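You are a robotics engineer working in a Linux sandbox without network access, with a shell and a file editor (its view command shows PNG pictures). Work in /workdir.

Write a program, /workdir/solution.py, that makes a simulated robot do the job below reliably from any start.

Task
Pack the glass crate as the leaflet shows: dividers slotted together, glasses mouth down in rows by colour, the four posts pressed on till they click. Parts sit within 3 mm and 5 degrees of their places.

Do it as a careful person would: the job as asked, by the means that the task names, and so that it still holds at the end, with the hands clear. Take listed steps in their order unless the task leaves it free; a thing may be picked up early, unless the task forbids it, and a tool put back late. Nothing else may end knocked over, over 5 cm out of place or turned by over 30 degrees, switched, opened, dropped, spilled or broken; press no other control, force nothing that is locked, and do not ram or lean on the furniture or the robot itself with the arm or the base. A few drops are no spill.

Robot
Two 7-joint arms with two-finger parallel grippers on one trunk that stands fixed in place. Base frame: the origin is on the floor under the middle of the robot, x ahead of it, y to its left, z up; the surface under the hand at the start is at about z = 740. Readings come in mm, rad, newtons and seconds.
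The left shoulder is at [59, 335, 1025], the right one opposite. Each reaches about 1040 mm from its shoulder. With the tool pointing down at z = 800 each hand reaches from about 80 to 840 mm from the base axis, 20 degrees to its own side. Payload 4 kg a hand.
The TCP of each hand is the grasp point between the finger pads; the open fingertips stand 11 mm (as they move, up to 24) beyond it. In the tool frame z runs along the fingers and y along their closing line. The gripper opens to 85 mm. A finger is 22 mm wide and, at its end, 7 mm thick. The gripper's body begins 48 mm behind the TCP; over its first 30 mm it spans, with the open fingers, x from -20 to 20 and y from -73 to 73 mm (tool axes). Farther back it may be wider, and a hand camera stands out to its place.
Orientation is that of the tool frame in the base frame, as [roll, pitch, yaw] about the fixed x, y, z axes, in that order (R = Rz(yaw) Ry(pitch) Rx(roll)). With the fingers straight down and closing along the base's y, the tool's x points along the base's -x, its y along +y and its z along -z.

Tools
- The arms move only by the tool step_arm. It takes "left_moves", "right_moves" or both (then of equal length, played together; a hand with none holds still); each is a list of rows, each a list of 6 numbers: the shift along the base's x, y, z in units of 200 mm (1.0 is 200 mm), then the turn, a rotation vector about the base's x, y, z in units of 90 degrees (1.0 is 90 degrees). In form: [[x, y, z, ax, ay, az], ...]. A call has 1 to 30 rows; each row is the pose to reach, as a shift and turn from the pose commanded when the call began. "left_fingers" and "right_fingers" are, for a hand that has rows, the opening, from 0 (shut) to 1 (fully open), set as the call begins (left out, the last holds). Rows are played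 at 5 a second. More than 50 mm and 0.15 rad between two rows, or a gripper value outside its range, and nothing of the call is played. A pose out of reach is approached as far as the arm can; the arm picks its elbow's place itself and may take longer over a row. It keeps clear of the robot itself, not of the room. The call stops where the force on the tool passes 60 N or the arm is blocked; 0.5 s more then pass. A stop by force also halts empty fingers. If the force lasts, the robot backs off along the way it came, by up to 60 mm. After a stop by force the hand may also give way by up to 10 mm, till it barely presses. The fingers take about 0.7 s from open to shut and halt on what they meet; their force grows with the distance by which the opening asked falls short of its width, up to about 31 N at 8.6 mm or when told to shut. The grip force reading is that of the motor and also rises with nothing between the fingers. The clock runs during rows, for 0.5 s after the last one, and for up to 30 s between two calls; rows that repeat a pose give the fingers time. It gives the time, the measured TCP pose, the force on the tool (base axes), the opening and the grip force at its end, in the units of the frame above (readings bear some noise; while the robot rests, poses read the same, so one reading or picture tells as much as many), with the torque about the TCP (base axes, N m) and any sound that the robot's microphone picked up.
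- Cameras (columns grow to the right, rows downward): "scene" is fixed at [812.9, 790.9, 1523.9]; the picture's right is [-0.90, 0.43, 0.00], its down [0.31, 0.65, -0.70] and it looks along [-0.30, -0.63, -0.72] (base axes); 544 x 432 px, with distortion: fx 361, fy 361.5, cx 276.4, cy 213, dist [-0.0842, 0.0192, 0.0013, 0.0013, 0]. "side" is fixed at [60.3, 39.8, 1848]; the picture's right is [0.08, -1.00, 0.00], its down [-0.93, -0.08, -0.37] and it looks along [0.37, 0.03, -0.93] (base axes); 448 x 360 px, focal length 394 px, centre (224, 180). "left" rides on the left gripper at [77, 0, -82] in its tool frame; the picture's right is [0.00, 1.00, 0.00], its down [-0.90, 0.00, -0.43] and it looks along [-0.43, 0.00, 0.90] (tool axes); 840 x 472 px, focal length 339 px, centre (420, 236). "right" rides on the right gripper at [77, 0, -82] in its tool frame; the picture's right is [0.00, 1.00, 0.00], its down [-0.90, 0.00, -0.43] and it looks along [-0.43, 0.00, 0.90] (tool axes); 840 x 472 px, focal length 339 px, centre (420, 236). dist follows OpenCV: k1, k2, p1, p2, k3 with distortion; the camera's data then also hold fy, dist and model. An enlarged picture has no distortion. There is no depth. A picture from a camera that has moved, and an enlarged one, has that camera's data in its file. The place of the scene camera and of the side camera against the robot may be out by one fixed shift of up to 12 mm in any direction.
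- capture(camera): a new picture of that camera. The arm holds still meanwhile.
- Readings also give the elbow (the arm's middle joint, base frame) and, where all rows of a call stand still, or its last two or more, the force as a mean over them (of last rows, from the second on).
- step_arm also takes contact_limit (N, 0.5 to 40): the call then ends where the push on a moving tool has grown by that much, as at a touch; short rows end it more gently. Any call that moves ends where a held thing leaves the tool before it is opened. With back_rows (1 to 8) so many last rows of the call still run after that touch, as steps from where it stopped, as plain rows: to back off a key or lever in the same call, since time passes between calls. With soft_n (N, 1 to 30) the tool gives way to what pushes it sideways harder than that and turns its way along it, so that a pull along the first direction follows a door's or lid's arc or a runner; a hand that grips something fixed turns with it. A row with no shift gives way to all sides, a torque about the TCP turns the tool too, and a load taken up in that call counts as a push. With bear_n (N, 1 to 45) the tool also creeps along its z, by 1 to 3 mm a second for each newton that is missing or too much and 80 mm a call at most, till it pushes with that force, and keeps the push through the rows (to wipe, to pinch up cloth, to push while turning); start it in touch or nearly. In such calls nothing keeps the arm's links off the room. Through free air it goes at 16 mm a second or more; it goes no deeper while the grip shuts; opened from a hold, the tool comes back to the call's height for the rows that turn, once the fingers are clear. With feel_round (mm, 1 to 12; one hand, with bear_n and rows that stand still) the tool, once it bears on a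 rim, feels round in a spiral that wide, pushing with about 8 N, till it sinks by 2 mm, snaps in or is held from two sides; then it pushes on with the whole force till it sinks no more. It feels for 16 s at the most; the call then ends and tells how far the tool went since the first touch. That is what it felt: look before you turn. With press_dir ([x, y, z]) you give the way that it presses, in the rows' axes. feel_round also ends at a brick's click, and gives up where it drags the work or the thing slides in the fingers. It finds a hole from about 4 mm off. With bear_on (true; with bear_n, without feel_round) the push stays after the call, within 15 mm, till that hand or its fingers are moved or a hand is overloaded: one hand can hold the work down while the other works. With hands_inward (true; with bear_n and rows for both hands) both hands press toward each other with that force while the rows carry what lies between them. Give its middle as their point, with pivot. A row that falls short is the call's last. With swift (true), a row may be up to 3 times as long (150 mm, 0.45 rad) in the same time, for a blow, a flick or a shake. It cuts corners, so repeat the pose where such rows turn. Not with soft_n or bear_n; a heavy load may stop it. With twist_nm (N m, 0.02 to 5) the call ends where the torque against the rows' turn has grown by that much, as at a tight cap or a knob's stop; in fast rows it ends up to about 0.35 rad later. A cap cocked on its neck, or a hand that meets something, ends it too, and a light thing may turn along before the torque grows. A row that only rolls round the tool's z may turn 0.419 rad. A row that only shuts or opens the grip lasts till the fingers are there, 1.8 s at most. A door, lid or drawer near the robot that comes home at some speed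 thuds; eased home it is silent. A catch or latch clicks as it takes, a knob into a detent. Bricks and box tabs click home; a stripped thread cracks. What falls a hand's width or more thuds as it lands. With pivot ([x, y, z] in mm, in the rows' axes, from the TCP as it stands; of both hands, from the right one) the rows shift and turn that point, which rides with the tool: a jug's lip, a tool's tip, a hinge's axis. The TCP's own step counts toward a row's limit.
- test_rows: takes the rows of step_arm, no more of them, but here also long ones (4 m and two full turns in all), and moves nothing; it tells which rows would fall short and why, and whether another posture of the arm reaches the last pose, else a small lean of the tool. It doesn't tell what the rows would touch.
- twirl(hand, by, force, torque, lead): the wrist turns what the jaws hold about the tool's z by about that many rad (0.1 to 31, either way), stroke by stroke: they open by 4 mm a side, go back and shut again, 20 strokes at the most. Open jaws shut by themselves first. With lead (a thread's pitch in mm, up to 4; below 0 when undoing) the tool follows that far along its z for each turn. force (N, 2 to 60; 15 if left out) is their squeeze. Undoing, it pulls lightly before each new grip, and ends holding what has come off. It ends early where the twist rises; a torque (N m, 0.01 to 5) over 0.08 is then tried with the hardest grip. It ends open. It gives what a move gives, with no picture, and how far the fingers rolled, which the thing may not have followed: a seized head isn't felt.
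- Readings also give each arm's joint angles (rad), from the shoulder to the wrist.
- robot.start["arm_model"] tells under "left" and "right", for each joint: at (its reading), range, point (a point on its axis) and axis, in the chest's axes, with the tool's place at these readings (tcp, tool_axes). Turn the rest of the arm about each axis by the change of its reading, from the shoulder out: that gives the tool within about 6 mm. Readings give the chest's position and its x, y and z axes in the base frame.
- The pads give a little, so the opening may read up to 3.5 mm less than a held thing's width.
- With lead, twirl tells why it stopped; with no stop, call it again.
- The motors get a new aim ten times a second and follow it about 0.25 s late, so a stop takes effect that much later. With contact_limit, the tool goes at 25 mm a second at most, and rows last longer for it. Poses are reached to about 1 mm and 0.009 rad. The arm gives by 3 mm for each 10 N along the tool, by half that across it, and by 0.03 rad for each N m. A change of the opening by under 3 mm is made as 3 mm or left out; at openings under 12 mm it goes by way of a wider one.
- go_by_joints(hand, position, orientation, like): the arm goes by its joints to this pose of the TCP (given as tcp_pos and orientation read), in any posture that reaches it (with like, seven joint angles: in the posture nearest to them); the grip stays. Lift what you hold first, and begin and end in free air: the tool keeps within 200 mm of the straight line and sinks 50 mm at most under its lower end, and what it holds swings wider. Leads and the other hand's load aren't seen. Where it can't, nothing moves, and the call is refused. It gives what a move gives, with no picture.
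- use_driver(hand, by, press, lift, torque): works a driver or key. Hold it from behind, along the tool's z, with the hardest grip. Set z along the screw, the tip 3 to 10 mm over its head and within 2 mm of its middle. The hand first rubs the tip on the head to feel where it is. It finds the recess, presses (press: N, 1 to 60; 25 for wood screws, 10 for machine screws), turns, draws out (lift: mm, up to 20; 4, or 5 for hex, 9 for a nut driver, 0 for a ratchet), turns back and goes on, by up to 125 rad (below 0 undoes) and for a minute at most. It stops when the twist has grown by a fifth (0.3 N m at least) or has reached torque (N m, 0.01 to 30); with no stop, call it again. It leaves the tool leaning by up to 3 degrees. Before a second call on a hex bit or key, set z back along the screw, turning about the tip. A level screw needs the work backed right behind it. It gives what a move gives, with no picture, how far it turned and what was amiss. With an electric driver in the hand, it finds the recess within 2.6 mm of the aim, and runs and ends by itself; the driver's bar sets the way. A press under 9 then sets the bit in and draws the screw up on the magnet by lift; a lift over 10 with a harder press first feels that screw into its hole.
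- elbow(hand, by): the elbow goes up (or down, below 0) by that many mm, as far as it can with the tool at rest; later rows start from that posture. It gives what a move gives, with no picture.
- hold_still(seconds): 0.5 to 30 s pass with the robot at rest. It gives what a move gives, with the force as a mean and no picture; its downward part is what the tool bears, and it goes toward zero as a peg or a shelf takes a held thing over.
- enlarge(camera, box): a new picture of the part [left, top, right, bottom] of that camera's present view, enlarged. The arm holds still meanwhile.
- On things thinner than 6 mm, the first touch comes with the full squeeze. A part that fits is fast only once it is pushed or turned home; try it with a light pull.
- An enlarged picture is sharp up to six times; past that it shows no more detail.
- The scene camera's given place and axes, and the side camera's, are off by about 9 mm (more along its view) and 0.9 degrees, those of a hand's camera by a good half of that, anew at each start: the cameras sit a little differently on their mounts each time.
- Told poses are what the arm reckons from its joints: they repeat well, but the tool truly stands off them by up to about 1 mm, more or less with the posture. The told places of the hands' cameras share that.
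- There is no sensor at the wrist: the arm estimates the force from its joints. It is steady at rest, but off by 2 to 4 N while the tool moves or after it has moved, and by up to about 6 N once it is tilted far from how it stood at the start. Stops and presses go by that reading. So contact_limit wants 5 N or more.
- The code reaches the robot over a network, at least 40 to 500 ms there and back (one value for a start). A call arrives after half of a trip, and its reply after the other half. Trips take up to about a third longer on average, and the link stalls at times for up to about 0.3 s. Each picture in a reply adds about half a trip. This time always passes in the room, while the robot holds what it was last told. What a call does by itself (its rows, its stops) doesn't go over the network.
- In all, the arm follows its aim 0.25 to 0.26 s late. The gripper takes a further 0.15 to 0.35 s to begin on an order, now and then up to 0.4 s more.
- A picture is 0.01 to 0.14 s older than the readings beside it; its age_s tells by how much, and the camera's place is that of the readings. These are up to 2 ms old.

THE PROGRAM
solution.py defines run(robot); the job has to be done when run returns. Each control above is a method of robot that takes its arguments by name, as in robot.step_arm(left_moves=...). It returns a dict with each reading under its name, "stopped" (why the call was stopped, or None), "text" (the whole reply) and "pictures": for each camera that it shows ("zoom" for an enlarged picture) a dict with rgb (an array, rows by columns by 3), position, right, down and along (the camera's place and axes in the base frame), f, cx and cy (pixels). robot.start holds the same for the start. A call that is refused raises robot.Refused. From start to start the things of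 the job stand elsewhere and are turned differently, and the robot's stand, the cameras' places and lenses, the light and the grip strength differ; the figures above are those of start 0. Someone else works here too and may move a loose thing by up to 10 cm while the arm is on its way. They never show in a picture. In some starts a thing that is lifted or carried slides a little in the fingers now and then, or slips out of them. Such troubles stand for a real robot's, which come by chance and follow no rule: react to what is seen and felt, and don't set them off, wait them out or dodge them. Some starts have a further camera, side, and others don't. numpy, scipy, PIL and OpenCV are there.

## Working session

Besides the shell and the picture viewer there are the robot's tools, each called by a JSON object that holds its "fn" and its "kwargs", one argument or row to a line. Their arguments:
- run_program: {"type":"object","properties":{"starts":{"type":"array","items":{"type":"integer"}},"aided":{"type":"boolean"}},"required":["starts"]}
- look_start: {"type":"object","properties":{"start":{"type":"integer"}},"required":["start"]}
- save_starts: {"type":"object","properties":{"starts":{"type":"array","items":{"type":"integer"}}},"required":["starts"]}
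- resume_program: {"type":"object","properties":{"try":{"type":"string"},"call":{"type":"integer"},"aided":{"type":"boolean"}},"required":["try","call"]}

Start 0 reads:
time_s: 0.0
left_tcp_pos: [475.1, 263.9, 998.0]
left_orientation: [-3.142, 0.0, -3.141]
left_force: [0.0, 0.0, 0.0]
left_wrist_torque: [0.0, 0.0, 0.0]
left_width: 85.2
left_grip_force: 0.0
left_joint angles: [-0.194, 0.354, -0.48, 1.63, 0.173, 1.201, 2.817]
left_elbow: [199.0, 362.8, 1421.0]
right_tcp_pos: [512.1, -182.2, 999.9]
right_orientation: [3.141, 0.0, 3.141]
right_force: [0.0, 0.0, 0.0]
right_wrist_torque: [0.0, 0.0, 0.0]
right_width: 85.2
right_grip_force: 0.0
right_joint angles: [-0.183, 0.565, -0.833, 1.431, 0.421, 1.328, 2.47]
right_elbow: [277.0, -377.9, 1383.0]
chest position: [-0.0, 0.2, 1024.8]
chest axes: [[1.0, 0.0, 0.0], [0.0, 1.0, 0.0], [0.0, 0.0, 1.0]]
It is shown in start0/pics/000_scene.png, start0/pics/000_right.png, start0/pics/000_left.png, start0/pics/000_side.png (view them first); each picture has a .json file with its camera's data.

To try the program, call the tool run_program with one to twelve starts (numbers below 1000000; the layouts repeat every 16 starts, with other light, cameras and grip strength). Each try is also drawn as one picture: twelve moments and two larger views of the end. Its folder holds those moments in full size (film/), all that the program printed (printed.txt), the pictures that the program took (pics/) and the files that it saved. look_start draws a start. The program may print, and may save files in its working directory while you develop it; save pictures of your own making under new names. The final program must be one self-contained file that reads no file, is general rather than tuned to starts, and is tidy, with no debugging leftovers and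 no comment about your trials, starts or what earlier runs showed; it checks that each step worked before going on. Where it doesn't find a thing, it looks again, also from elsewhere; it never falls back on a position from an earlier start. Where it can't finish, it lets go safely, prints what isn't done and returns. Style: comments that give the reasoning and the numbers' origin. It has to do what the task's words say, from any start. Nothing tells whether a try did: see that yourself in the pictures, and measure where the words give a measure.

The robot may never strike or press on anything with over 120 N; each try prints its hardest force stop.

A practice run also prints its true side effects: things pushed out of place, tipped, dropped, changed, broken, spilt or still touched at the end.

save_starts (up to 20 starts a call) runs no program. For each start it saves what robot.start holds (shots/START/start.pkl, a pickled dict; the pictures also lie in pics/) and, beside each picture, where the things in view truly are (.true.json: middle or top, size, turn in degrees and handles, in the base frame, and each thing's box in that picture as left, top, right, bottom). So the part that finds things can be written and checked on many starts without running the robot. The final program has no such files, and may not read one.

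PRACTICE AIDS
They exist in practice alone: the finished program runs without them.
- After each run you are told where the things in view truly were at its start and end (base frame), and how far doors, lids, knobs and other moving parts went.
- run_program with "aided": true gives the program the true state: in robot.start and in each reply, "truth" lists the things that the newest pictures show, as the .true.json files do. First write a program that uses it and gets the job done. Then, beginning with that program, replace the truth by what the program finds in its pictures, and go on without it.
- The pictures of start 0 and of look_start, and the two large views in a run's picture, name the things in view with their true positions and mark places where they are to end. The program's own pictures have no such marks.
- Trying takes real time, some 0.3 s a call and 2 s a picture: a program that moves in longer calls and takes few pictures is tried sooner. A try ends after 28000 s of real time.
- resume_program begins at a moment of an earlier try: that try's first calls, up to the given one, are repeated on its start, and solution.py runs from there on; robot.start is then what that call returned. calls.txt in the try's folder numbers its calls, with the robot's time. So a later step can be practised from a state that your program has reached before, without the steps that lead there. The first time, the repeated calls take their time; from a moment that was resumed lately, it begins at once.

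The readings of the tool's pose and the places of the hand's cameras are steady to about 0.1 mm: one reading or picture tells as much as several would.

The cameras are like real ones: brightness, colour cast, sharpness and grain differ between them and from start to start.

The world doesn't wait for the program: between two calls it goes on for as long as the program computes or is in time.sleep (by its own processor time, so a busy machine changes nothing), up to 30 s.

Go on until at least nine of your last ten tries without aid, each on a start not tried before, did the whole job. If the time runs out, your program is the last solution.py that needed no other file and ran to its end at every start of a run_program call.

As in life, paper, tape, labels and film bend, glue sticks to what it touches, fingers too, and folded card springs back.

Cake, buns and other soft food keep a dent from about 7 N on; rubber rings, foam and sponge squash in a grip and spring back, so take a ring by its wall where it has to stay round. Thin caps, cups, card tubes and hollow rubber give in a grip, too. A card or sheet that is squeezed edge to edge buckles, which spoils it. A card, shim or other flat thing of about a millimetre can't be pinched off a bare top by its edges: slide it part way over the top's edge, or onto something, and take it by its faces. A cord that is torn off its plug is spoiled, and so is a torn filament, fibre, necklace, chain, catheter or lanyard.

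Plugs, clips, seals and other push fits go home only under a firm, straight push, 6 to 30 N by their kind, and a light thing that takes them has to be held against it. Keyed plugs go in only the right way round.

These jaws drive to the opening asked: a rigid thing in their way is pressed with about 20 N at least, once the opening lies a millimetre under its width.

```bash
cd /workdir; ls -laR . | head -60; for f in start0/pics/*.json; do echo $f; cat $f; echo; done; nproc; free -g; python3 -c "import cv2, scipy, numpy; print(cv2.__version__, scipy.__version__, numpy.__version__)"
```

```text
.:
total 16
drwxr-xr-x  4 agent agent 4096 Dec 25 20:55 .
drwxr-xr-x 22 root  root  4096 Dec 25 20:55 ..
drwxr-xr-x  2 agent agent 4096 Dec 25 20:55 pics
drwxr-xr-x  3 agent agent 4096 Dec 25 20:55 start0

./pics:
total 8
drwxr-xr-x 2 agent agent 4096 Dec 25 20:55 .
drwxr-xr-x 4 agent agent 4096 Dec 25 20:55 ..

./start0:
total 12
drwxr-xr-x 3 agent agent 4096 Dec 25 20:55 .
drwxr-xr-x 4 agent agent 4096 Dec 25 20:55 ..
drwxr-xr-x 2 agent agent 4096 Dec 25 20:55 pics

./start0/pics:
total 1564
drwxr-xr-x 2 agent agent   4096 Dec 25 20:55 .
drwxr-xr-x 3 agent agent   4096 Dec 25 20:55 ..
-rw-r--r-- 1 agent agent    195 Jan  1  1970 000_left.json
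-rw-r--r-- 1 agent agent 502390 Jan  1  1970 000_left.png
-rw-r--r-- 1 agent agent    196 Jan  1  1970 000_right.json
-rw-r--r-- 1 agent agent 451571 Jan  1  1970 000_right.png
-rw-r--r-- 1 agent agent    272 Jan  1  1970 000_scene.json
-rw-r--r-- 1 agent agent 353499 Jan  1  1970 000_scene.png
-rw-r--r-- 1 agent agent    192 Jan  1  1970 000_side.json
-rw-r--r-- 1 agent agent 259428 Jan  1  1970 000_side.png
start0/pics/000_left.json
{"position": [399.0, 263.0, 1078.2], "right": [0.0011, 1.0, -0.0009], "down": [0.9026, -0.0006, 0.4306], "along": [0.4306, -0.0013, -0.9026], "f": 338.7, "cx": 420.0, "cy": 236.0, "age_s": 0.027}
start0/pics/000_right.json
{"position": [434.1, -182.4, 1081.3], "right": [0.0016, 1.0, -0.0007], "down": [0.9022, -0.0011, 0.4312], "along": [0.4312, -0.0014, -0.9022], "f": 338.7, "cx": 420.0, "cy": 236.0, "age_s": 0.033}
start0/pics/000_scene.json
{"position": [812.9, 790.9, 1523.9], "right": [-0.9023, 0.4311, 0.0], "down": [0.3091, 0.6469, -0.6971], "along": [-0.3005, -0.629, -0.717], "f": 361.0, "cx": 276.4, "cy": 213.0, "fy": 361.5, "dist": [-0.0842, 0.0192, 0.0013, 0.0013, 0], "model": "radial", "age_s": 0.088}
start0/pics/000_side.json
{"position": [60.3, 39.8, 1848.0], "right": [0.0847, -0.9964, 0.0], "down": [-0.9266, -0.0788, -0.3676], "along": [0.3663, 0.0311, -0.93], "f": 393.7, "cx": 224.0, "cy": 180.0, "age_s": 0.065}
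2
               total        used        free      shared  buff/cache   available
Mem:               3           0           3           0           0           3
Swap:              0           0           0
4.12.0 1.16.1 2.3.5
```

View /workdir/start0/pics/000_scene.png

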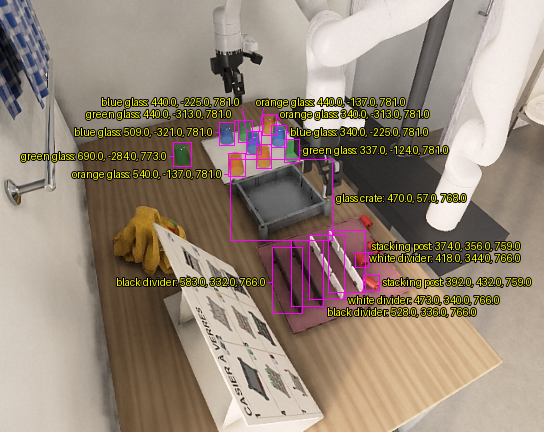

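View /workdir/start0/pics/000_right.png

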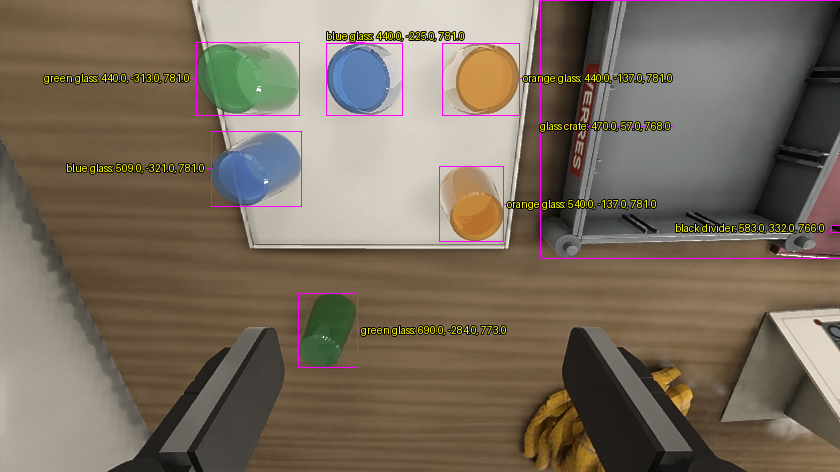

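View /workdir/start0/pics/000_left.png

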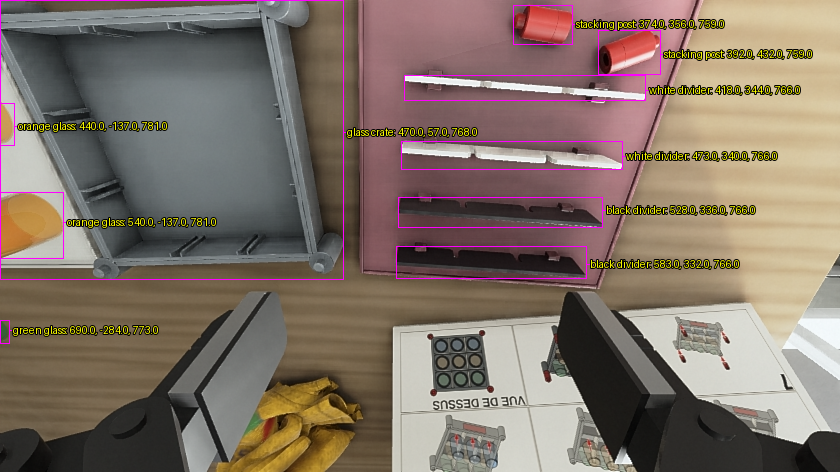

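View /workdir/start0/pics/000_side.png

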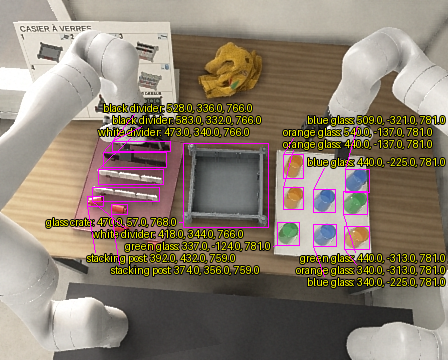

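{"fn": "save_starts", "kwargs": {
  "starts": [0,1,2,3,4,5,6,7,8,9,10,11,12,13,14,15]
}}

```text
shots/0: start.pkl, pics/000_scene.true.json, pics/000_right.true.json, pics/000_left.true.json, pics/000_side.true.json
shots/1: start.pkl, pics/000_scene.true.json, pics/000_right.true.json, pics/000_left.true.json, pics/000_side.true.json
shots/2: start.pkl, pics/000_scene.true.json, pics/000_right.true.json, pics/000_left.true.json, pics/000_side.true.json
shots/3: start.pkl, pics/000_scene.true.json, pics/000_right.true.json, pics/000_left.true.json, pics/000_side.true.json
shots/4: start.pkl, pics/000_scene.true.json, pics/000_right.true.json, pics/000_left.true.json, pics/000_side.true.json
shots/5: start.pkl, pics/000_scene.true.json, pics/000_right.true.json, pics/000_left.true.json, pics/000_side.true.json
shots/6: start.pkl, pics/000_scene.true.json, pics/000_right.true.json, pics/000_left.true.json, pics/000_side.true.json
shots/7: start.pkl, pics/000_scene.true.json, pics/000_right.true.json, pics/000_left.true.json, pics/000_side.true.json
shots/8: start.pkl, pics/000_scene.true.json, pics/000_right.true.json, pics/000_left.true.json, pics/000_side.true.json
shots/9: start.pkl, pics/000_scene.true.json, pics/000_right.true.json, pics/000_left.true.json, pics/000_side.true.json
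shots/10: start.pkl, pics/000_scene.true.json, pics/000_right.true.json, pics/000_left.true.json, pics/000_side.true.json
shots/11: start.pkl, pics/000_scene.true.json, pics/000_right.true.json, pics/000_left.true.json, pics/000_side.true.json
shots/12: start.pkl, pics/000_scene.true.json, pics/000_right.true.json, pics/000_left.true.json, pics/000_side.true.json
shots/13: start.pkl, pics/000_scene.true.json, pics/000_right.true.json, pics/000_left.true.json, pics/000_side.true.json
shots/14: start.pkl, pics/000_scene.true.json, pics/000_right.true.json, pics/000_left.true.json, pics/000_side.true.json
shots/15: start.pkl, pics/000_scene.true.json, pics/000_right.true.json, pics/000_left.true.json, pics/000_side.true.json
```

```bash
cd /workdir; ls shots/0 shots/0/pics; cat shots/0/pics/000_scene.true.json; echo; python3 -c "
import pickle
d=pickle.load(open('shots/0/start.pkl','rb'))
for k,v in d.items():
    if k=='pictures':
        for c,p in v.items():
            print(c,{a:(b.shape if hasattr(b,'shape') and b.ndim==3 else b) for a,b in p.items()})
    else: print(k,':',v)
"
```

```text
shots/0:
pics
start.pkl

shots/0/pics:
000_left.json
000_left.png
000_left.true.json
000_right.json
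000_right.png
000_right.true.json
000_scene.json
000_scene.png
000_scene.true.json
000_side.json
000_side.png
000_side.true.json
{"time_s": 0.0, "things": [{"name": "glass crate", "centre": [470.0, 57.0, 768.0], "size": [236.0, 236.0, 57.0], "yaw": 2.0, "tilt": 0, "foot_top_z": [740.0, 797.0], "box": [230, 159, 332, 240]}, {"name": "white divider", "centre": [473.0, 340.0, 766.0], "size": [188.0, 4.0, 36.0], "yaw": -94.0, "tilt": 0, "foot_top_z": [748.0, 784.0], "box": [309, 235, 344, 299]}, {"name": "black divider", "centre": [583.0, 332.0, 766.0], "size": [188.0, 4.0, 36.0], "yaw": -94.0, "tilt": 0, "foot_top_z": [748.0, 784.0], "box": [272, 247, 302, 313]}, {"name": "white divider", "centre": [418.0, 344.0, 766.0], "size": [188.0, 4.0, 36.0], "yaw": -94.0, "tilt": 0, "foot_top_z": [748.0, 784.0], "box": [328, 230, 365, 292]}, {"name": "black divider", "centre": [528.0, 336.0, 766.0], "size": [188.0, 4.0, 36.0], "yaw": -94.0, "tilt": 0, "foot_top_z": [748.0, 784.0], "box": [291, 240, 323, 306]}, {"name": "green glass", "centre": [337.0, -124.0, 781.0], "size": [54.0, 54.0, 66.0], "yaw": -113.0, "tilt": 0, "foot_top_z": [748.0, 814.0], "box": [284, 139, 299, 162]}, {"name": "green glass", "centre": [440.0, -313.0, 781.0], "size": [54.0, 54.0, 66.0], "yaw": -90.0, "tilt": 0, "foot_top_z": [748.0, 814.0], "box": [238, 120, 252, 142]}, {"name": "green glass", "centre": [690.0, -284.0, 773.0], "size": [54.0, 54.0, 66.0], "yaw": -149.0, "tilt": 0, "foot_top_z": [740.0, 806.0], "box": [173, 142, 191, 166]}, {"name": "orange glass", "centre": [340.0, -313.0, 781.0], "size": [54.0, 54.0, 66.0], "yaw": -90.0, "tilt": 0, "foot_top_z": [748.0, 814.0], "box": [262, 114, 276, 135]}, {"name": "orange glass", "centre": [440.0, -137.0, 781.0], "size": [54.0, 54.0, 66.0], "yaw": -90.0,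 "tilt": 0, "foot_top_z": [748.0, 814.0], "box": [256, 144, 271, 168]}, {"name": "orange glass", "centre": [540.0, -137.0, 781.0], "size": [54.0, 54.0, 66.0], "yaw": -90.0, "tilt": 0, "foot_top_z": [748.0, 814.0], "box": [228, 153, 245, 176]}, {"name": "blue glass", "centre": [340.0, -225.0, 781.0], "size": [54.0, 54.0, 66.0], "yaw": -90.0, "tilt": 0, "foot_top_z": [748.0, 814.0], "box": [271, 125, 286, 147]}, {"name": "blue glass", "centre": [440.0, -225.0, 781.0], "size": [54.0, 54.0, 66.0], "yaw": -90.0, "tilt": 0, "foot_top_z": [748.0, 814.0], "box": [246, 131, 261, 154]}, {"name": "blue glass", "centre": [509.0, -321.0, 781.0], "size": [54.0, 54.0, 66.0], "yaw": -94.0, "tilt": 0, "foot_top_z": [748.0, 814.0], "box": [219, 122, 234, 145]}, {"name": "stacking post", "centre": [392.0, 432.0, 759.0], "size": [22.0, 22.0, 41.0], "yaw": 108.0, "tilt": 90, "foot_top_z": [748.0, 770.0], "box": [363, 275, 379, 290]}, {"name": "stacking post", "centre": [374.0, 356.0, 759.0], "size": [22.0, 22.0, 41.0], "yaw": -83.0, "tilt": 90, "foot_top_z": [748.0, 770.0], "box": [355, 252, 368, 267]}]}
stopped : None
text : time_s: 0.0
left_tcp_pos: [475.1, 263.9, 998.0]
left_orientation: [-3.142, 0.0, -3.141]
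left_force: [0.0, 0.0, 0.0]
left_wrist_torque: [0.0, 0.0, 0.0]
left_width: 85.2
left_grip_force: 0.0
left_joint angles: [-0.194, 0.354, -0.48, 1.63, 0.173, 1.201, 2.817]
left_elbow: [199.0, 362.8, 1421.0]
right_tcp_pos: [512.1, -182.2, 999.9]
right_orientation: [3.141, 0.0, 3.141]
right_force: [0.0, 0.0, 0.0]
right_wrist_torque: [0.0, 0.0, 0.0]
right_width: 85.2
right_grip_force: 0.0
right_joint angles: [-0.183, 0.565, -0.833, 1.431, 0.421, 1.328, 2.47]
right_elbow: [277.0, -377.9, 1383.0]
chest position: [-0.0, 0.2, 1024.8]
chest axes: [[1.0, 0.0, 0.0], [0.0, 1.0, 0.0], [0.0, 0.0, 1.0]]
time_s : 0.0
left_tcp_pos : [475.1, 263.9, 998.0]
left_orientation : [-3.142, 0.0, -3.141]
left_force : [0.0, 0.0, 0.0]
left_wrist_torque : [0.0, 0.0, 0.0]
left_width : 85.2
left_grip_force : 0.0
left_joint angles : [-0.194, 0.354, -0.48, 1.63, 0.173, 1.201, 2.817]
left_elbow : [199.0, 362.8, 1421.0]
right_tcp_pos : [512.1, -182.2, 999.9]
right_orientation : [3.141, 0.0, 3.141]
right_force : [0.0, 0.0, 0.0]
right_wrist_torque : [0.0, 0.0, 0.0]
right_width : 85.2
right_grip_force : 0.0
right_joint angles : [-0.183, 0.565, -0.833, 1.431, 0.421, 1.328, 2.47]
right_elbow : [277.0, -377.9, 1383.0]
chest position : [-0.0, 0.2, 1024.8]
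chest axes : [[1.0, 0.0, 0.0], [0.0, 1.0, 0.0], [0.0, 0.0, 1.0]]
scene {'position': array([ 812.9,  790.9, 1523.9]), 'right': array([-0.9023,  0.4311,  0.    ]), 'down': array([ 0.3091,  0.6469, -0.6971]), 'along': array([-0.3005, -0.629 , -0.717 ]), 'f': 361.0, 'cx': 276.4, 'cy': 213.0, 'fy': 361.5, 'dist': array([-0.0842,  0.0192,  0.0013,  0.0013,  0.    ]), 'model': 'radial', 'age_s': 0.088, 'rgb': (432, 544, 3)}
right {'position': array([ 434.1, -182.4, 1081.3]), 'right': array([ 1.6e-03,  1.0e+00, -7.0e-04]), 'down': array([ 0.9022, -0.0011,  0.4312]), 'along': array([ 0.4312, -0.0014, -0.9022]), 'f': 338.7, 'cx': 420.0, 'cy': 236.0, 'age_s': 0.033, 'rgb': (472, 840, 3)}
left {'position': array([ 399. ,  263. , 1078.2]), 'right': array([ 1.1e-03,  1.0e+00, -9.0e-04]), 'down': array([ 9.026e-01, -6.000e-04,  4.306e-01]), 'along': array([ 0.4306, -0.0013, -0.9026]), 'f': 338.7, 'cx': 420.0, 'cy': 236.0, 'age_s': 0.027, 'rgb': (472, 840, 3)}
side {'position': array([  60.3,   39.8, 1848. ]), 'right': array([ 0.0847, -0.9964,  0.    ]), 'down': array([-0.9266, -0.0788, -0.3676]), 'along': array([ 0.3663,  0.0311, -0.93  ]), 'f': 393.7, 'cx': 224.0, 'cy': 180.0, 'age_s': 0.065, 'rgb': (360, 448, 3)}
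arm_model : {'left': {'at': [-0.19356, 0.35395, -0.48066, 1.63049, 0.17279, 1.20009, 2.81661], 'range': [[-3.05433, 3.05433], [-2.19911, 2.19911], [-3.05433, 3.05433], [0.03491, 2.53073], [-3.05433, 3.05433], [-2.04204, 2.04204], [-3.05433, 3.05433]], 'point': [[60.0, 330.0, -128.4], [59.0, 335.3, 0.0], [129.3, 355.6, 197.3], [199.2, 363.5, 395.7], [381.7, 295.5, 321.1], [475.2, 263.8, 282.7], [475.1, 263.7, 115.2]], 'axis': [[0.0, 0.0, -1.0], [-0.1923, 0.9813, 0.0], [0.3401, 0.0667, 0.938], [0.255, 0.9536, -0.1602], [0.8832, -0.2972, -0.3627], [0.3189, 0.9478, 0.0], [-0.0005, 0.0002, -1.0]], 'slides': [False, False, False, False, False, False, False], 'tcp': [475.0, 263.7, -26.8], 'tool_axes': [[-1.0, -0.0004, 0.0005], [-0.0004, 1.0, 0.0002], [-0.0005, 0.0002, -1.0]]}, 'right': {'at': [-0.18274, 0.56566, -0.83287, 1.43187, 0.4208, 1.32802, 2.46894], 'range': [[-3.05433, 3.05433], [-2.19911, 2.19911], [-3.05433, 3.05433], [0.03491, 2.53073], [-3.05433, 3.05433], [-2.04204, 2.04204], [-3.05433, 3.05433]], 'point': [[60.0, -330.0, -128.4], [59.0, -335.3, 0.0], [168.8, -362.0, 177.6], [276.5, -377.6, 357.7], [431.6, -246.6, 310.2], [511.9, -182.4, 284.7], [511.9, -182.2, 117.3]], 'axis': [[0.0, 0.0, 1.0], [0.1817, 0.9834, 0.0], [-0.5271, 0.0974, -0.8442], [-0.4919, 0.7751, 0.3966], [-0.7592, -0.6048, 0.2403], [-0.6231, 0.7821, 0.0], [-0.0001, -0.0001, 1.0]], 'slides': [False, False, False, False, False, False, False], 'tcp': [511.9, -182.2, -24.8], 'tool_axes': [[-1.0, -0.0001, -0.0001], [-0.0001, 1.0, 0.0001], [0.0001, 0.0001, -1.0]]}}
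```

```bash
cd /workdir; mkdir -p tmp; cat > summ.py <<'E'
import json,glob,pickle,sys
for s in map(int,sys.argv[1:]):
    T={}
    for f in glob.glob(f'shots/{s}/pics/*.true.json'):
        for t in json.load(open(f))['things']:
            T[(t['name'],tuple(t['centre']))]=t
    d=pickle.load(open(f'shots/{s}/start.pkl','rb'))
    print('== start',s,list(d['pictures']),d['left_tcp_pos'],d['right_tcp_pos'],d['chest position'], 'scene',d['pictures']['scene']['position'])
    for k in sorted(T):
        t=T[k]; print('  ',t['name'],t['centre'],t['size'],t['yaw'],t['tilt'],t['foot_top_z'],{a:b for a,b in t.items() if a not in('name','centre','size','yaw','tilt','foot_top_z','box')} or '')
E
python3 summ.py 0 1 2 3 4 5 6 7
python3 -c "
from PIL import Image
import os
for g in range(4):
    W=Image.new('RGB',(1680+544,472*4))
    for i in range(4):
        s=g*4+i
        W.paste(Image.open(f'shots/{s}/pics/000_right.png'),(0,472*i))
        W.paste(Image.open(f'shots/{s}/pics/000_left.png'),(840,472*i))
        W.paste(Image.open(f'shots/{s}/pics/000_scene.png'),(1680,472*i))
    W.save(f'tmp/m{g}.png')
"
```

```text
== start 0 ['scene', 'right', 'left', 'side'] [475.1, 263.9, 998.0] [512.1, -182.2, 999.9] [-0.0, 0.2, 1024.8] scene [ 812.9  790.9 1523.9]
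   black divider [528.0, 336.0, 766.0] [188.0, 4.0, 36.0] -94.0 0 [748.0, 784.0] 
   black divider [583.0, 332.0, 766.0] [188.0, 4.0, 36.0] -94.0 0 [748.0, 784.0] 
   blue glass [340.0, -225.0, 781.0] [54.0, 54.0, 66.0] -90.0 0 [748.0, 814.0] 
   blue glass [440.0, -225.0, 781.0] [54.0, 54.0, 66.0] -90.0 0 [748.0, 814.0] 
   blue glass [509.0, -321.0, 781.0] [54.0, 54.0, 66.0] -94.0 0 [748.0, 814.0] 
   glass crate [470.0, 57.0, 768.0] [236.0, 236.0, 57.0] 2.0 0 [740.0, 797.0] 
   green glass [337.0, -124.0, 781.0] [54.0, 54.0, 66.0] -113.0 0 [748.0, 814.0] 
   green glass [440.0, -313.0, 781.0] [54.0, 54.0, 66.0] -90.0 0 [748.0, 814.0] 
   green glass [690.0, -284.0, 773.0] [54.0, 54.0, 66.0] -149.0 0 [740.0, 806.0] 
   orange glass [340.0, -313.0, 781.0] [54.0, 54.0, 66.0] -90.0 0 [748.0, 814.0] 
   orange glass [440.0, -137.0, 781.0] [54.0, 54.0, 66.0] -90.0 0 [748.0, 814.0] 
   orange glass [540.0, -137.0, 781.0] [54.0, 54.0, 66.0] -90.0 0 [748.0, 814.0] 
   stacking post [374.0, 356.0, 759.0] [22.0, 22.0, 41.0] -83.0 90 [748.0, 770.0] 
   stacking post [392.0, 432.0, 759.0] [22.0, 22.0, 41.0] 108.0 90 [748.0, 770.0] 
   white divider [418.0, 344.0, 766.0] [188.0, 4.0, 36.0] -94.0 0 [748.0, 784.0] 
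   white divider [473.0, 340.0, 766.0] [188.0, 4.0, 36.0] -94.0 0 [748.0, 784.0] 
== start 1 ['scene', 'right', 'left', 'side'] [453.5, 76.5, 1045.4] [441.5, -420.9, 1047.5] [-0.1, -0.1, 1024.8] scene [ 819.7  643.5 1967. ]
   black divider [473.0, 239.0, 766.0] [188.0, 4.0, 36.0] -83.0 0 [748.0, 784.0] 
   black divider [527.0, 246.0, 766.0] [188.0, 4.0, 36.0] -83.0 0 [748.0, 784.0] 
   blue glass [263.0, -380.0, 781.0] [54.0, 54.0, 66.0] -90.0 0 [748.0, 814.0] 
   blue glass [363.0, -381.0, 781.0] [54.0, 54.0, 66.0] -90.0 0 [748.0, 814.0] 
   blue glass [463.0, -469.0, 781.0] [54.0, 54.0, 66.0] -90.0 0 [748.0, 814.0] 
   glass crate [413.0, -106.0, 768.0] [236.0, 236.0, 57.0] -91.0 0 [740.0, 797.0] 
   green glass [263.0, -292.0, 781.0] [54.0, 54.0, 66.0] -90.0 0 [748.0, 814.0] 
   green glass [363.0, -469.0, 781.0] [54.0, 54.0, 66.0] -90.0 0 [748.0, 814.0] 
   green glass [492.0, -382.0, 781.0] [54.0, 54.0, 66.0] -5.0 0 [748.0, 814.0] 
   orange glass [263.0, -468.0, 781.0] [54.0, 54.0, 66.0] -90.0 0 [748.0, 814.0] 
   orange glass [379.0, -277.0, 781.0] [54.0, 54.0, 66.0] 106.0 0 [748.0, 814.0] 
   orange glass [589.0, -272.0, 773.0] [54.0, 54.0, 66.0] 3.0 0 [740.0, 806.0] 
   stacking post [266.0, 278.0, 759.0] [22.0, 22.0, 41.0] 98.0 90 [746.0, 772.0] 
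   stacking post [316.0, 333.0, 759.0] [22.0, 22.0, 41.0] -112.0 90 [746.0, 772.0] 
   white divider [364.0, 225.0, 766.0] [188.0, 4.0, 36.0] -83.0 0 [748.0, 784.0] 
   white divider [418.0, 232.0, 766.0] [188.0, 4.0, 36.0] -83.0 0 [748.0, 784.0] 
== start 2 ['scene', 'right', 'left', 'side'] [477.1, 261.0, 1034.9] [422.5, -181.5, 1091.5] [-0.0, 0.1, 1024.6] scene [ 880.2  831.  1568.4]
   black divider [614.0, 367.0, 766.0] [188.0, 4.0, 36.0] -87.0 0 [748.0, 784.0] 
   black divider [669.0, 370.0, 766.0] [188.0, 4.0, 36.0] -87.0 0 [748.0, 784.0] 
   blue glass [452.0, -251.0, 781.0] [54.0, 54.0, 66.0] -91.0 0 [748.0, 814.0] 
   blue glass [565.0, -228.0, 781.0] [54.0, 54.0, 66.0] 23.0 0 [748.0, 814.0] 
   blue glass [863.0, -226.0, 773.0] [54.0, 54.0, 66.0] -130.0 0 [740.0, 806.0] 
   glass crate [538.0, 66.0, 768.0] [236.0, 236.0, 57.0] -8.0 0 [740.0, 797.0] 
   green glass [411.0, -143.0, 781.0] [54.0, 54.0, 66.0] -179.0 0 [748.0, 814.0] 
   green glass [610.0, -389.0, 773.0] [54.0, 54.0, 66.0] 170.0 0 [740.0, 806.0] 
   green glass [640.0, -225.0, 781.0] [54.0, 54.0, 66.0] -90.0 0 [748.0, 814.0] 
   orange glass [439.0, -387.0, 773.0] [54.0, 54.0, 66.0] 131.0 0 [740.0, 806.0] 
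   orange glass [540.0, -137.0, 781.0] [54.0, 54.0, 66.0] -90.0 0 [748.0, 814.0] 
   orange glass [640.0, -137.0, 781.0] [54.0, 54.0, 66.0] -90.0 0 [748.0, 814.0] 
   stacking post [347.0, 515.0, 751.0] [22.0, 22.0, 41.0] 134.0 90 [736.0, 766.0] 
   stacking post [409.0, 348.0, 759.0] [22.0, 22.0, 41.0] 110.0 90 [748.0, 770.0] 
   white divider [505.0, 361.0, 766.0] [188.0, 4.0, 36.0] -87.0 0 [748.0, 784.0] 
   white divider [560.0, 364.0, 766.0] [188.0, 4.0, 36.0] -87.0 0 [748.0, 784.0] 
== start 3 ['scene', 'right', 'left', 'side'] [425.9, 173.2, 1090.0] [433.6, -152.9, 1070.8] [-0.1, -0.1, 1024.8] scene [ 904.1  654.  1577.3]
   black divider [605.0, 335.0, 766.0] [188.0, 4.0, 36.0] -95.0 0 [748.0, 784.0] 
   black divider [660.0, 330.0, 766.0] [188.0, 4.0, 36.0] -95.0 0 [748.0, 784.0] 
   blue glass [419.0, -303.0, 781.0] [54.0, 54.0, 66.0] 54.0 0 [748.0, 814.0] 
   blue glass [530.0, -293.0, 781.0] [54.0, 54.0, 66.0] -88.0 0 [748.0, 814.0] 
   blue glass [660.0, -347.0, 781.0] [54.0, 54.0, 66.0] 56.0 0 [748.0, 814.0] 
   glass crate [517.0, 10.0, 768.0] [236.0, 236.0, 57.0] -89.0 0 [740.0, 797.0] 
   green glass [428.0, -208.0, 781.0] [54.0, 54.0, 66.0] -88.0 0 [748.0, 814.0] 
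   green glass [533.0, -381.0, 781.0] [54.0, 54.0, 66.0] -88.0 0 [748.0, 814.0] 
   green glass [748.0, -127.0, 773.0] [54.0, 54.0, 66.0] -103.0 0 [740.0, 806.0] 
   orange glass [433.0, -384.0, 781.0] [54.0, 54.0, 66.0] -88.0 0 [748.0, 814.0] 
   orange glass [528.0, -205.0, 781.0] [54.0, 54.0, 66.0] -88.0 0 [748.0, 814.0] 
   orange glass [628.0, -202.0, 781.0] [54.0, 54.0, 66.0] -88.0 0 [748.0, 814.0] 
   stacking post [407.0, 445.0, 759.0] [22.0, 22.0, 41.0] -70.0 90 [746.0, 772.0] 
   stacking post [439.0, 356.0, 759.0] [22.0, 22.0, 41.0] 6.0 90 [744.0, 774.0] 
   white divider [496.0, 344.0, 766.0] [188.0, 4.0, 36.0] -95.0 0 [748.0, 784.0] 
   white divider [550.0, 339.0, 766.0] [188.0, 4.0, 36.0] -95.0 0 [748.0, 784.0] 
== start 4 ['scene', 'right', 'left', 'side'] [497.6, 218.5, 1056.6] [520.0, -157.2, 1028.2] [-0.1, -0.1, 1024.8] scene [ 125.9 1536.6 1865.6]
   black divider [626.0, 369.0, 766.0] [188.0, 4.0, 36.0] -96.0 0 [748.0, 784.0] 
   black divider [681.0, 363.0, 766.0] [188.0, 4.0, 36.0] -96.0 0 [748.0, 784.0] 
   blue glass [471.0, -216.0, 781.0] [54.0, 54.0, 66.0] -86.0 0 [748.0, 814.0] 
   blue glass [571.0, -209.0, 781.0] [54.0, 54.0, 66.0] -86.0 0 [748.0, 814.0] 
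   blue glass [678.0, -289.0, 781.0] [54.0, 54.0, 66.0] -86.0 0 [748.0, 814.0] 
   glass crate [501.0, 82.0, 768.0] [236.0, 236.0, 57.0] 4.0 0 [740.0, 797.0] 
   green glass [465.0, -128.0, 781.0] [54.0, 54.0, 66.0] -86.0 0 [748.0, 814.0] 
   green glass [611.0, -389.0, 773.0] [54.0, 54.0, 66.0] 5.0 0 [740.0, 806.0] 
   green glass [762.0, -250.0, 773.0] [54.0, 54.0, 66.0] 152.0 0 [740.0, 806.0] 
   orange glass [478.0, -304.0, 781.0] [54.0, 54.0, 66.0] -86.0 0 [748.0, 814.0] 
   orange glass [565.0, -121.0, 781.0] [54.0, 54.0, 66.0] -86.0 0 [748.0, 814.0] 
   orange glass [754.0, -147.0, 773.0] [54.0, 54.0, 66.0] -161.0 0 [740.0, 806.0] 
   stacking post [437.0, 497.0, 759.0] [22.0, 22.0, 41.0] -176.0 90 [747.0, 771.0] 
   stacking post [451.0, 420.0, 768.0] [22.0, 22.0, 41.0] -96.0 0 [748.0, 789.0] 
   white divider [517.0, 382.0, 766.0] [188.0, 4.0, 36.0] -96.0 0 [748.0, 784.0] 
   white divider [572.0, 376.0, 766.0] [188.0, 4.0, 36.0] -96.0 0 [748.0, 784.0] 
== start 5 ['scene', 'right', 'left', 'side'] [414.3, 351.8, 1082.9] [532.5, -107.7, 1009.0] [-0.2, -0.0, 1024.6] scene [-514.2  975.4 2136.2]
   black divider [510.0, 413.0, 766.0] [188.0, 4.0, 36.0] -91.0 0 [748.0, 784.0] 
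   black divider [565.0, 412.0, 766.0] [188.0, 4.0, 36.0] -91.0 0 [748.0, 784.0] 
   blue glass [348.0, -183.0, 781.0] [54.0, 54.0, 66.0] -96.0 0 [748.0, 814.0] 
   blue glass [418.0, -185.0, 781.0] [54.0, 54.0, 66.0] 176.0 0 [748.0, 814.0] 
   blue glass [538.0, -291.0, 781.0] [54.0, 54.0, 66.0] -96.0 0 [748.0, 814.0] 
   glass crate [417.0, 114.0, 768.0] [236.0, 236.0, 57.0] -85.0 0 [740.0, 797.0] 
   green glass [329.0, -84.0, 781.0] [54.0, 54.0, 66.0] -139.0 0 [748.0, 814.0] 
   green glass [439.0, -281.0, 781.0] [54.0, 54.0, 66.0] -96.0 0 [748.0, 814.0] 
   green glass [547.0, -203.0, 781.0] [54.0, 54.0, 66.0] -96.0 0 [748.0, 814.0] 
   orange glass [339.0, -271.0, 781.0] [54.0, 54.0, 66.0] -96.0 0 [748.0, 814.0] 
   orange glass [456.0, -106.0, 781.0] [54.0, 54.0, 66.0] -96.0 0 [748.0, 814.0] 
   orange glass [556.0, -116.0, 781.0] [54.0, 54.0, 66.0] -96.0 0 [748.0, 814.0] 
   stacking post [331.0, 446.0, 768.0] [22.0, 22.0, 41.0] -91.0 0 [748.0, 789.0] 
   stacking post [394.0, 575.0, 751.0] [22.0, 22.0, 41.0] 73.0 90 [738.0, 764.0] 
   white divider [400.0, 415.0, 766.0] [188.0, 4.0, 36.0] -91.0 0 [748.0, 784.0] 
   white divider [455.0, 414.0, 766.0] [188.0, 4.0, 36.0] -91.0 0 [748.0, 784.0] 
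== start 6 ['scene', 'right', 'left', 'side'] [531.2, 114.3, 1017.5] [511.8, -362.2, 1016.9] [-0.1, -0.0, 1024.7] scene [-330.   845.3 1780.8]
   black divider [506.0, 294.0, 766.0] [188.0, 4.0, 36.0] -90.0 0 [748.0, 784.0] 
   black divider [561.0, 293.0, 766.0] [188.0, 4.0, 36.0] -90.0 0 [748.0, 784.0] 
   blue glass [344.0, -341.0, 781.0] [54.0, 54.0, 66.0] -96.0 0 [748.0, 814.0] 
   blue glass [466.0, -360.0, 781.0] [54.0, 54.0, 66.0] -97.0 0 [748.0, 814.0] 
   blue glass [549.0, -438.0, 781.0] [54.0, 54.0, 66.0] -86.0 0 [748.0, 814.0] 
   glass crate [435.0, -60.0, 768.0] [236.0, 236.0, 57.0] -93.0 0 [740.0, 797.0] 
   green glass [323.0, -246.0, 781.0] [54.0, 54.0, 66.0] 69.0 0 [748.0, 814.0] 
   green glass [434.0, -438.0, 781.0] [54.0, 54.0, 66.0] -96.0 0 [748.0, 814.0] 
   green glass [566.0, -355.0, 781.0] [54.0, 54.0, 66.0] -167.0 0 [748.0, 814.0] 
   orange glass [357.0, -433.0, 781.0] [54.0, 54.0, 66.0] 160.0 0 [748.0, 814.0] 
   orange glass [455.0, -278.0, 781.0] [54.0, 54.0, 66.0] 179.0 0 [748.0, 814.0] 
   orange glass [551.0, -273.0, 781.0] [54.0, 54.0, 66.0] -96.0 0 [748.0, 814.0] 
   stacking post [327.0, 325.0, 768.0] [22.0, 22.0, 41.0] -90.0 0 [748.0, 789.0] 
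   stacking post [347.0, 410.0, 759.0] [22.0, 22.0, 41.0] -99.0 90 [744.0, 774.0] 
   white divider [396.0, 294.0, 766.0] [188.0, 4.0, 36.0] -90.0 0 [748.0, 784.0] 
   white divider [451.0, 294.0, 766.0] [188.0, 4.0, 36.0] -90.0 0 [748.0, 784.0] 
== start 7 ['scene', 'right', 'left', 'side'] [542.5, 314.2, 997.0] [444.7, -116.5, 1042.5] [0.0, 0.0, 1024.8] scene [ 827.6 1219.1 1605.6]
   black divider [660.0, 375.0, 766.0] [188.0, 4.0, 36.0] -90.0 0 [748.0, 784.0] 
   black divider [715.0, 375.0, 766.0] [188.0, 4.0, 36.0] -90.0 0 [748.0, 784.0] 
   blue glass [487.0, -252.0, 781.0] [54.0, 54.0, 66.0] -84.0 0 [748.0, 814.0] 
   blue glass [586.0, -241.0, 781.0] [54.0, 54.0, 66.0] -84.0 0 [748.0, 814.0] 
   blue glass [850.0, -238.0, 773.0] [54.0, 54.0, 66.0] -19.0 0 [740.0, 806.0] 
   glass crate [613.0, 84.0, 768.0] [236.0, 236.0, 57.0] 175.0 0 [740.0, 797.0] 
   green glass [477.0, -165.0, 781.0] [54.0, 54.0, 66.0] -84.0 0 [748.0, 814.0] 
   green glass [596.0, -329.0, 781.0] [54.0, 54.0, 66.0] -84.0 0 [748.0, 814.0] 
   green glass [663.0, -228.0, 781.0] [54.0, 54.0, 66.0] -135.0 0 [748.0, 814.0] 
   orange glass [512.0, -325.0, 781.0] [54.0, 54.0, 66.0] 170.0 0 [748.0, 814.0] 
   orange glass [576.0, -154.0, 781.0] [54.0, 54.0, 66.0] -84.0 0 [748.0, 814.0] 
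   orange glass [676.0, -143.0, 781.0] [54.0, 54.0, 66.0] -84.0 0 [748.0, 814.0] 
   stacking post [452.0, 406.0, 759.0] [22.0, 22.0, 41.0] 25.0 90 [748.0, 771.0] 
   stacking post [474.0, 443.0, 759.0] [22.0, 22.0, 41.0] 134.0 90 [745.0, 773.0] 
   white divider [550.0, 375.0, 766.0] [188.0, 4.0, 36.0] -90.0 0 [748.0, 784.0] 
   white divider [605.0, 375.0, 766.0] [188.0, 4.0, 36.0] -90.0 0 [748.0, 784.0] 
```

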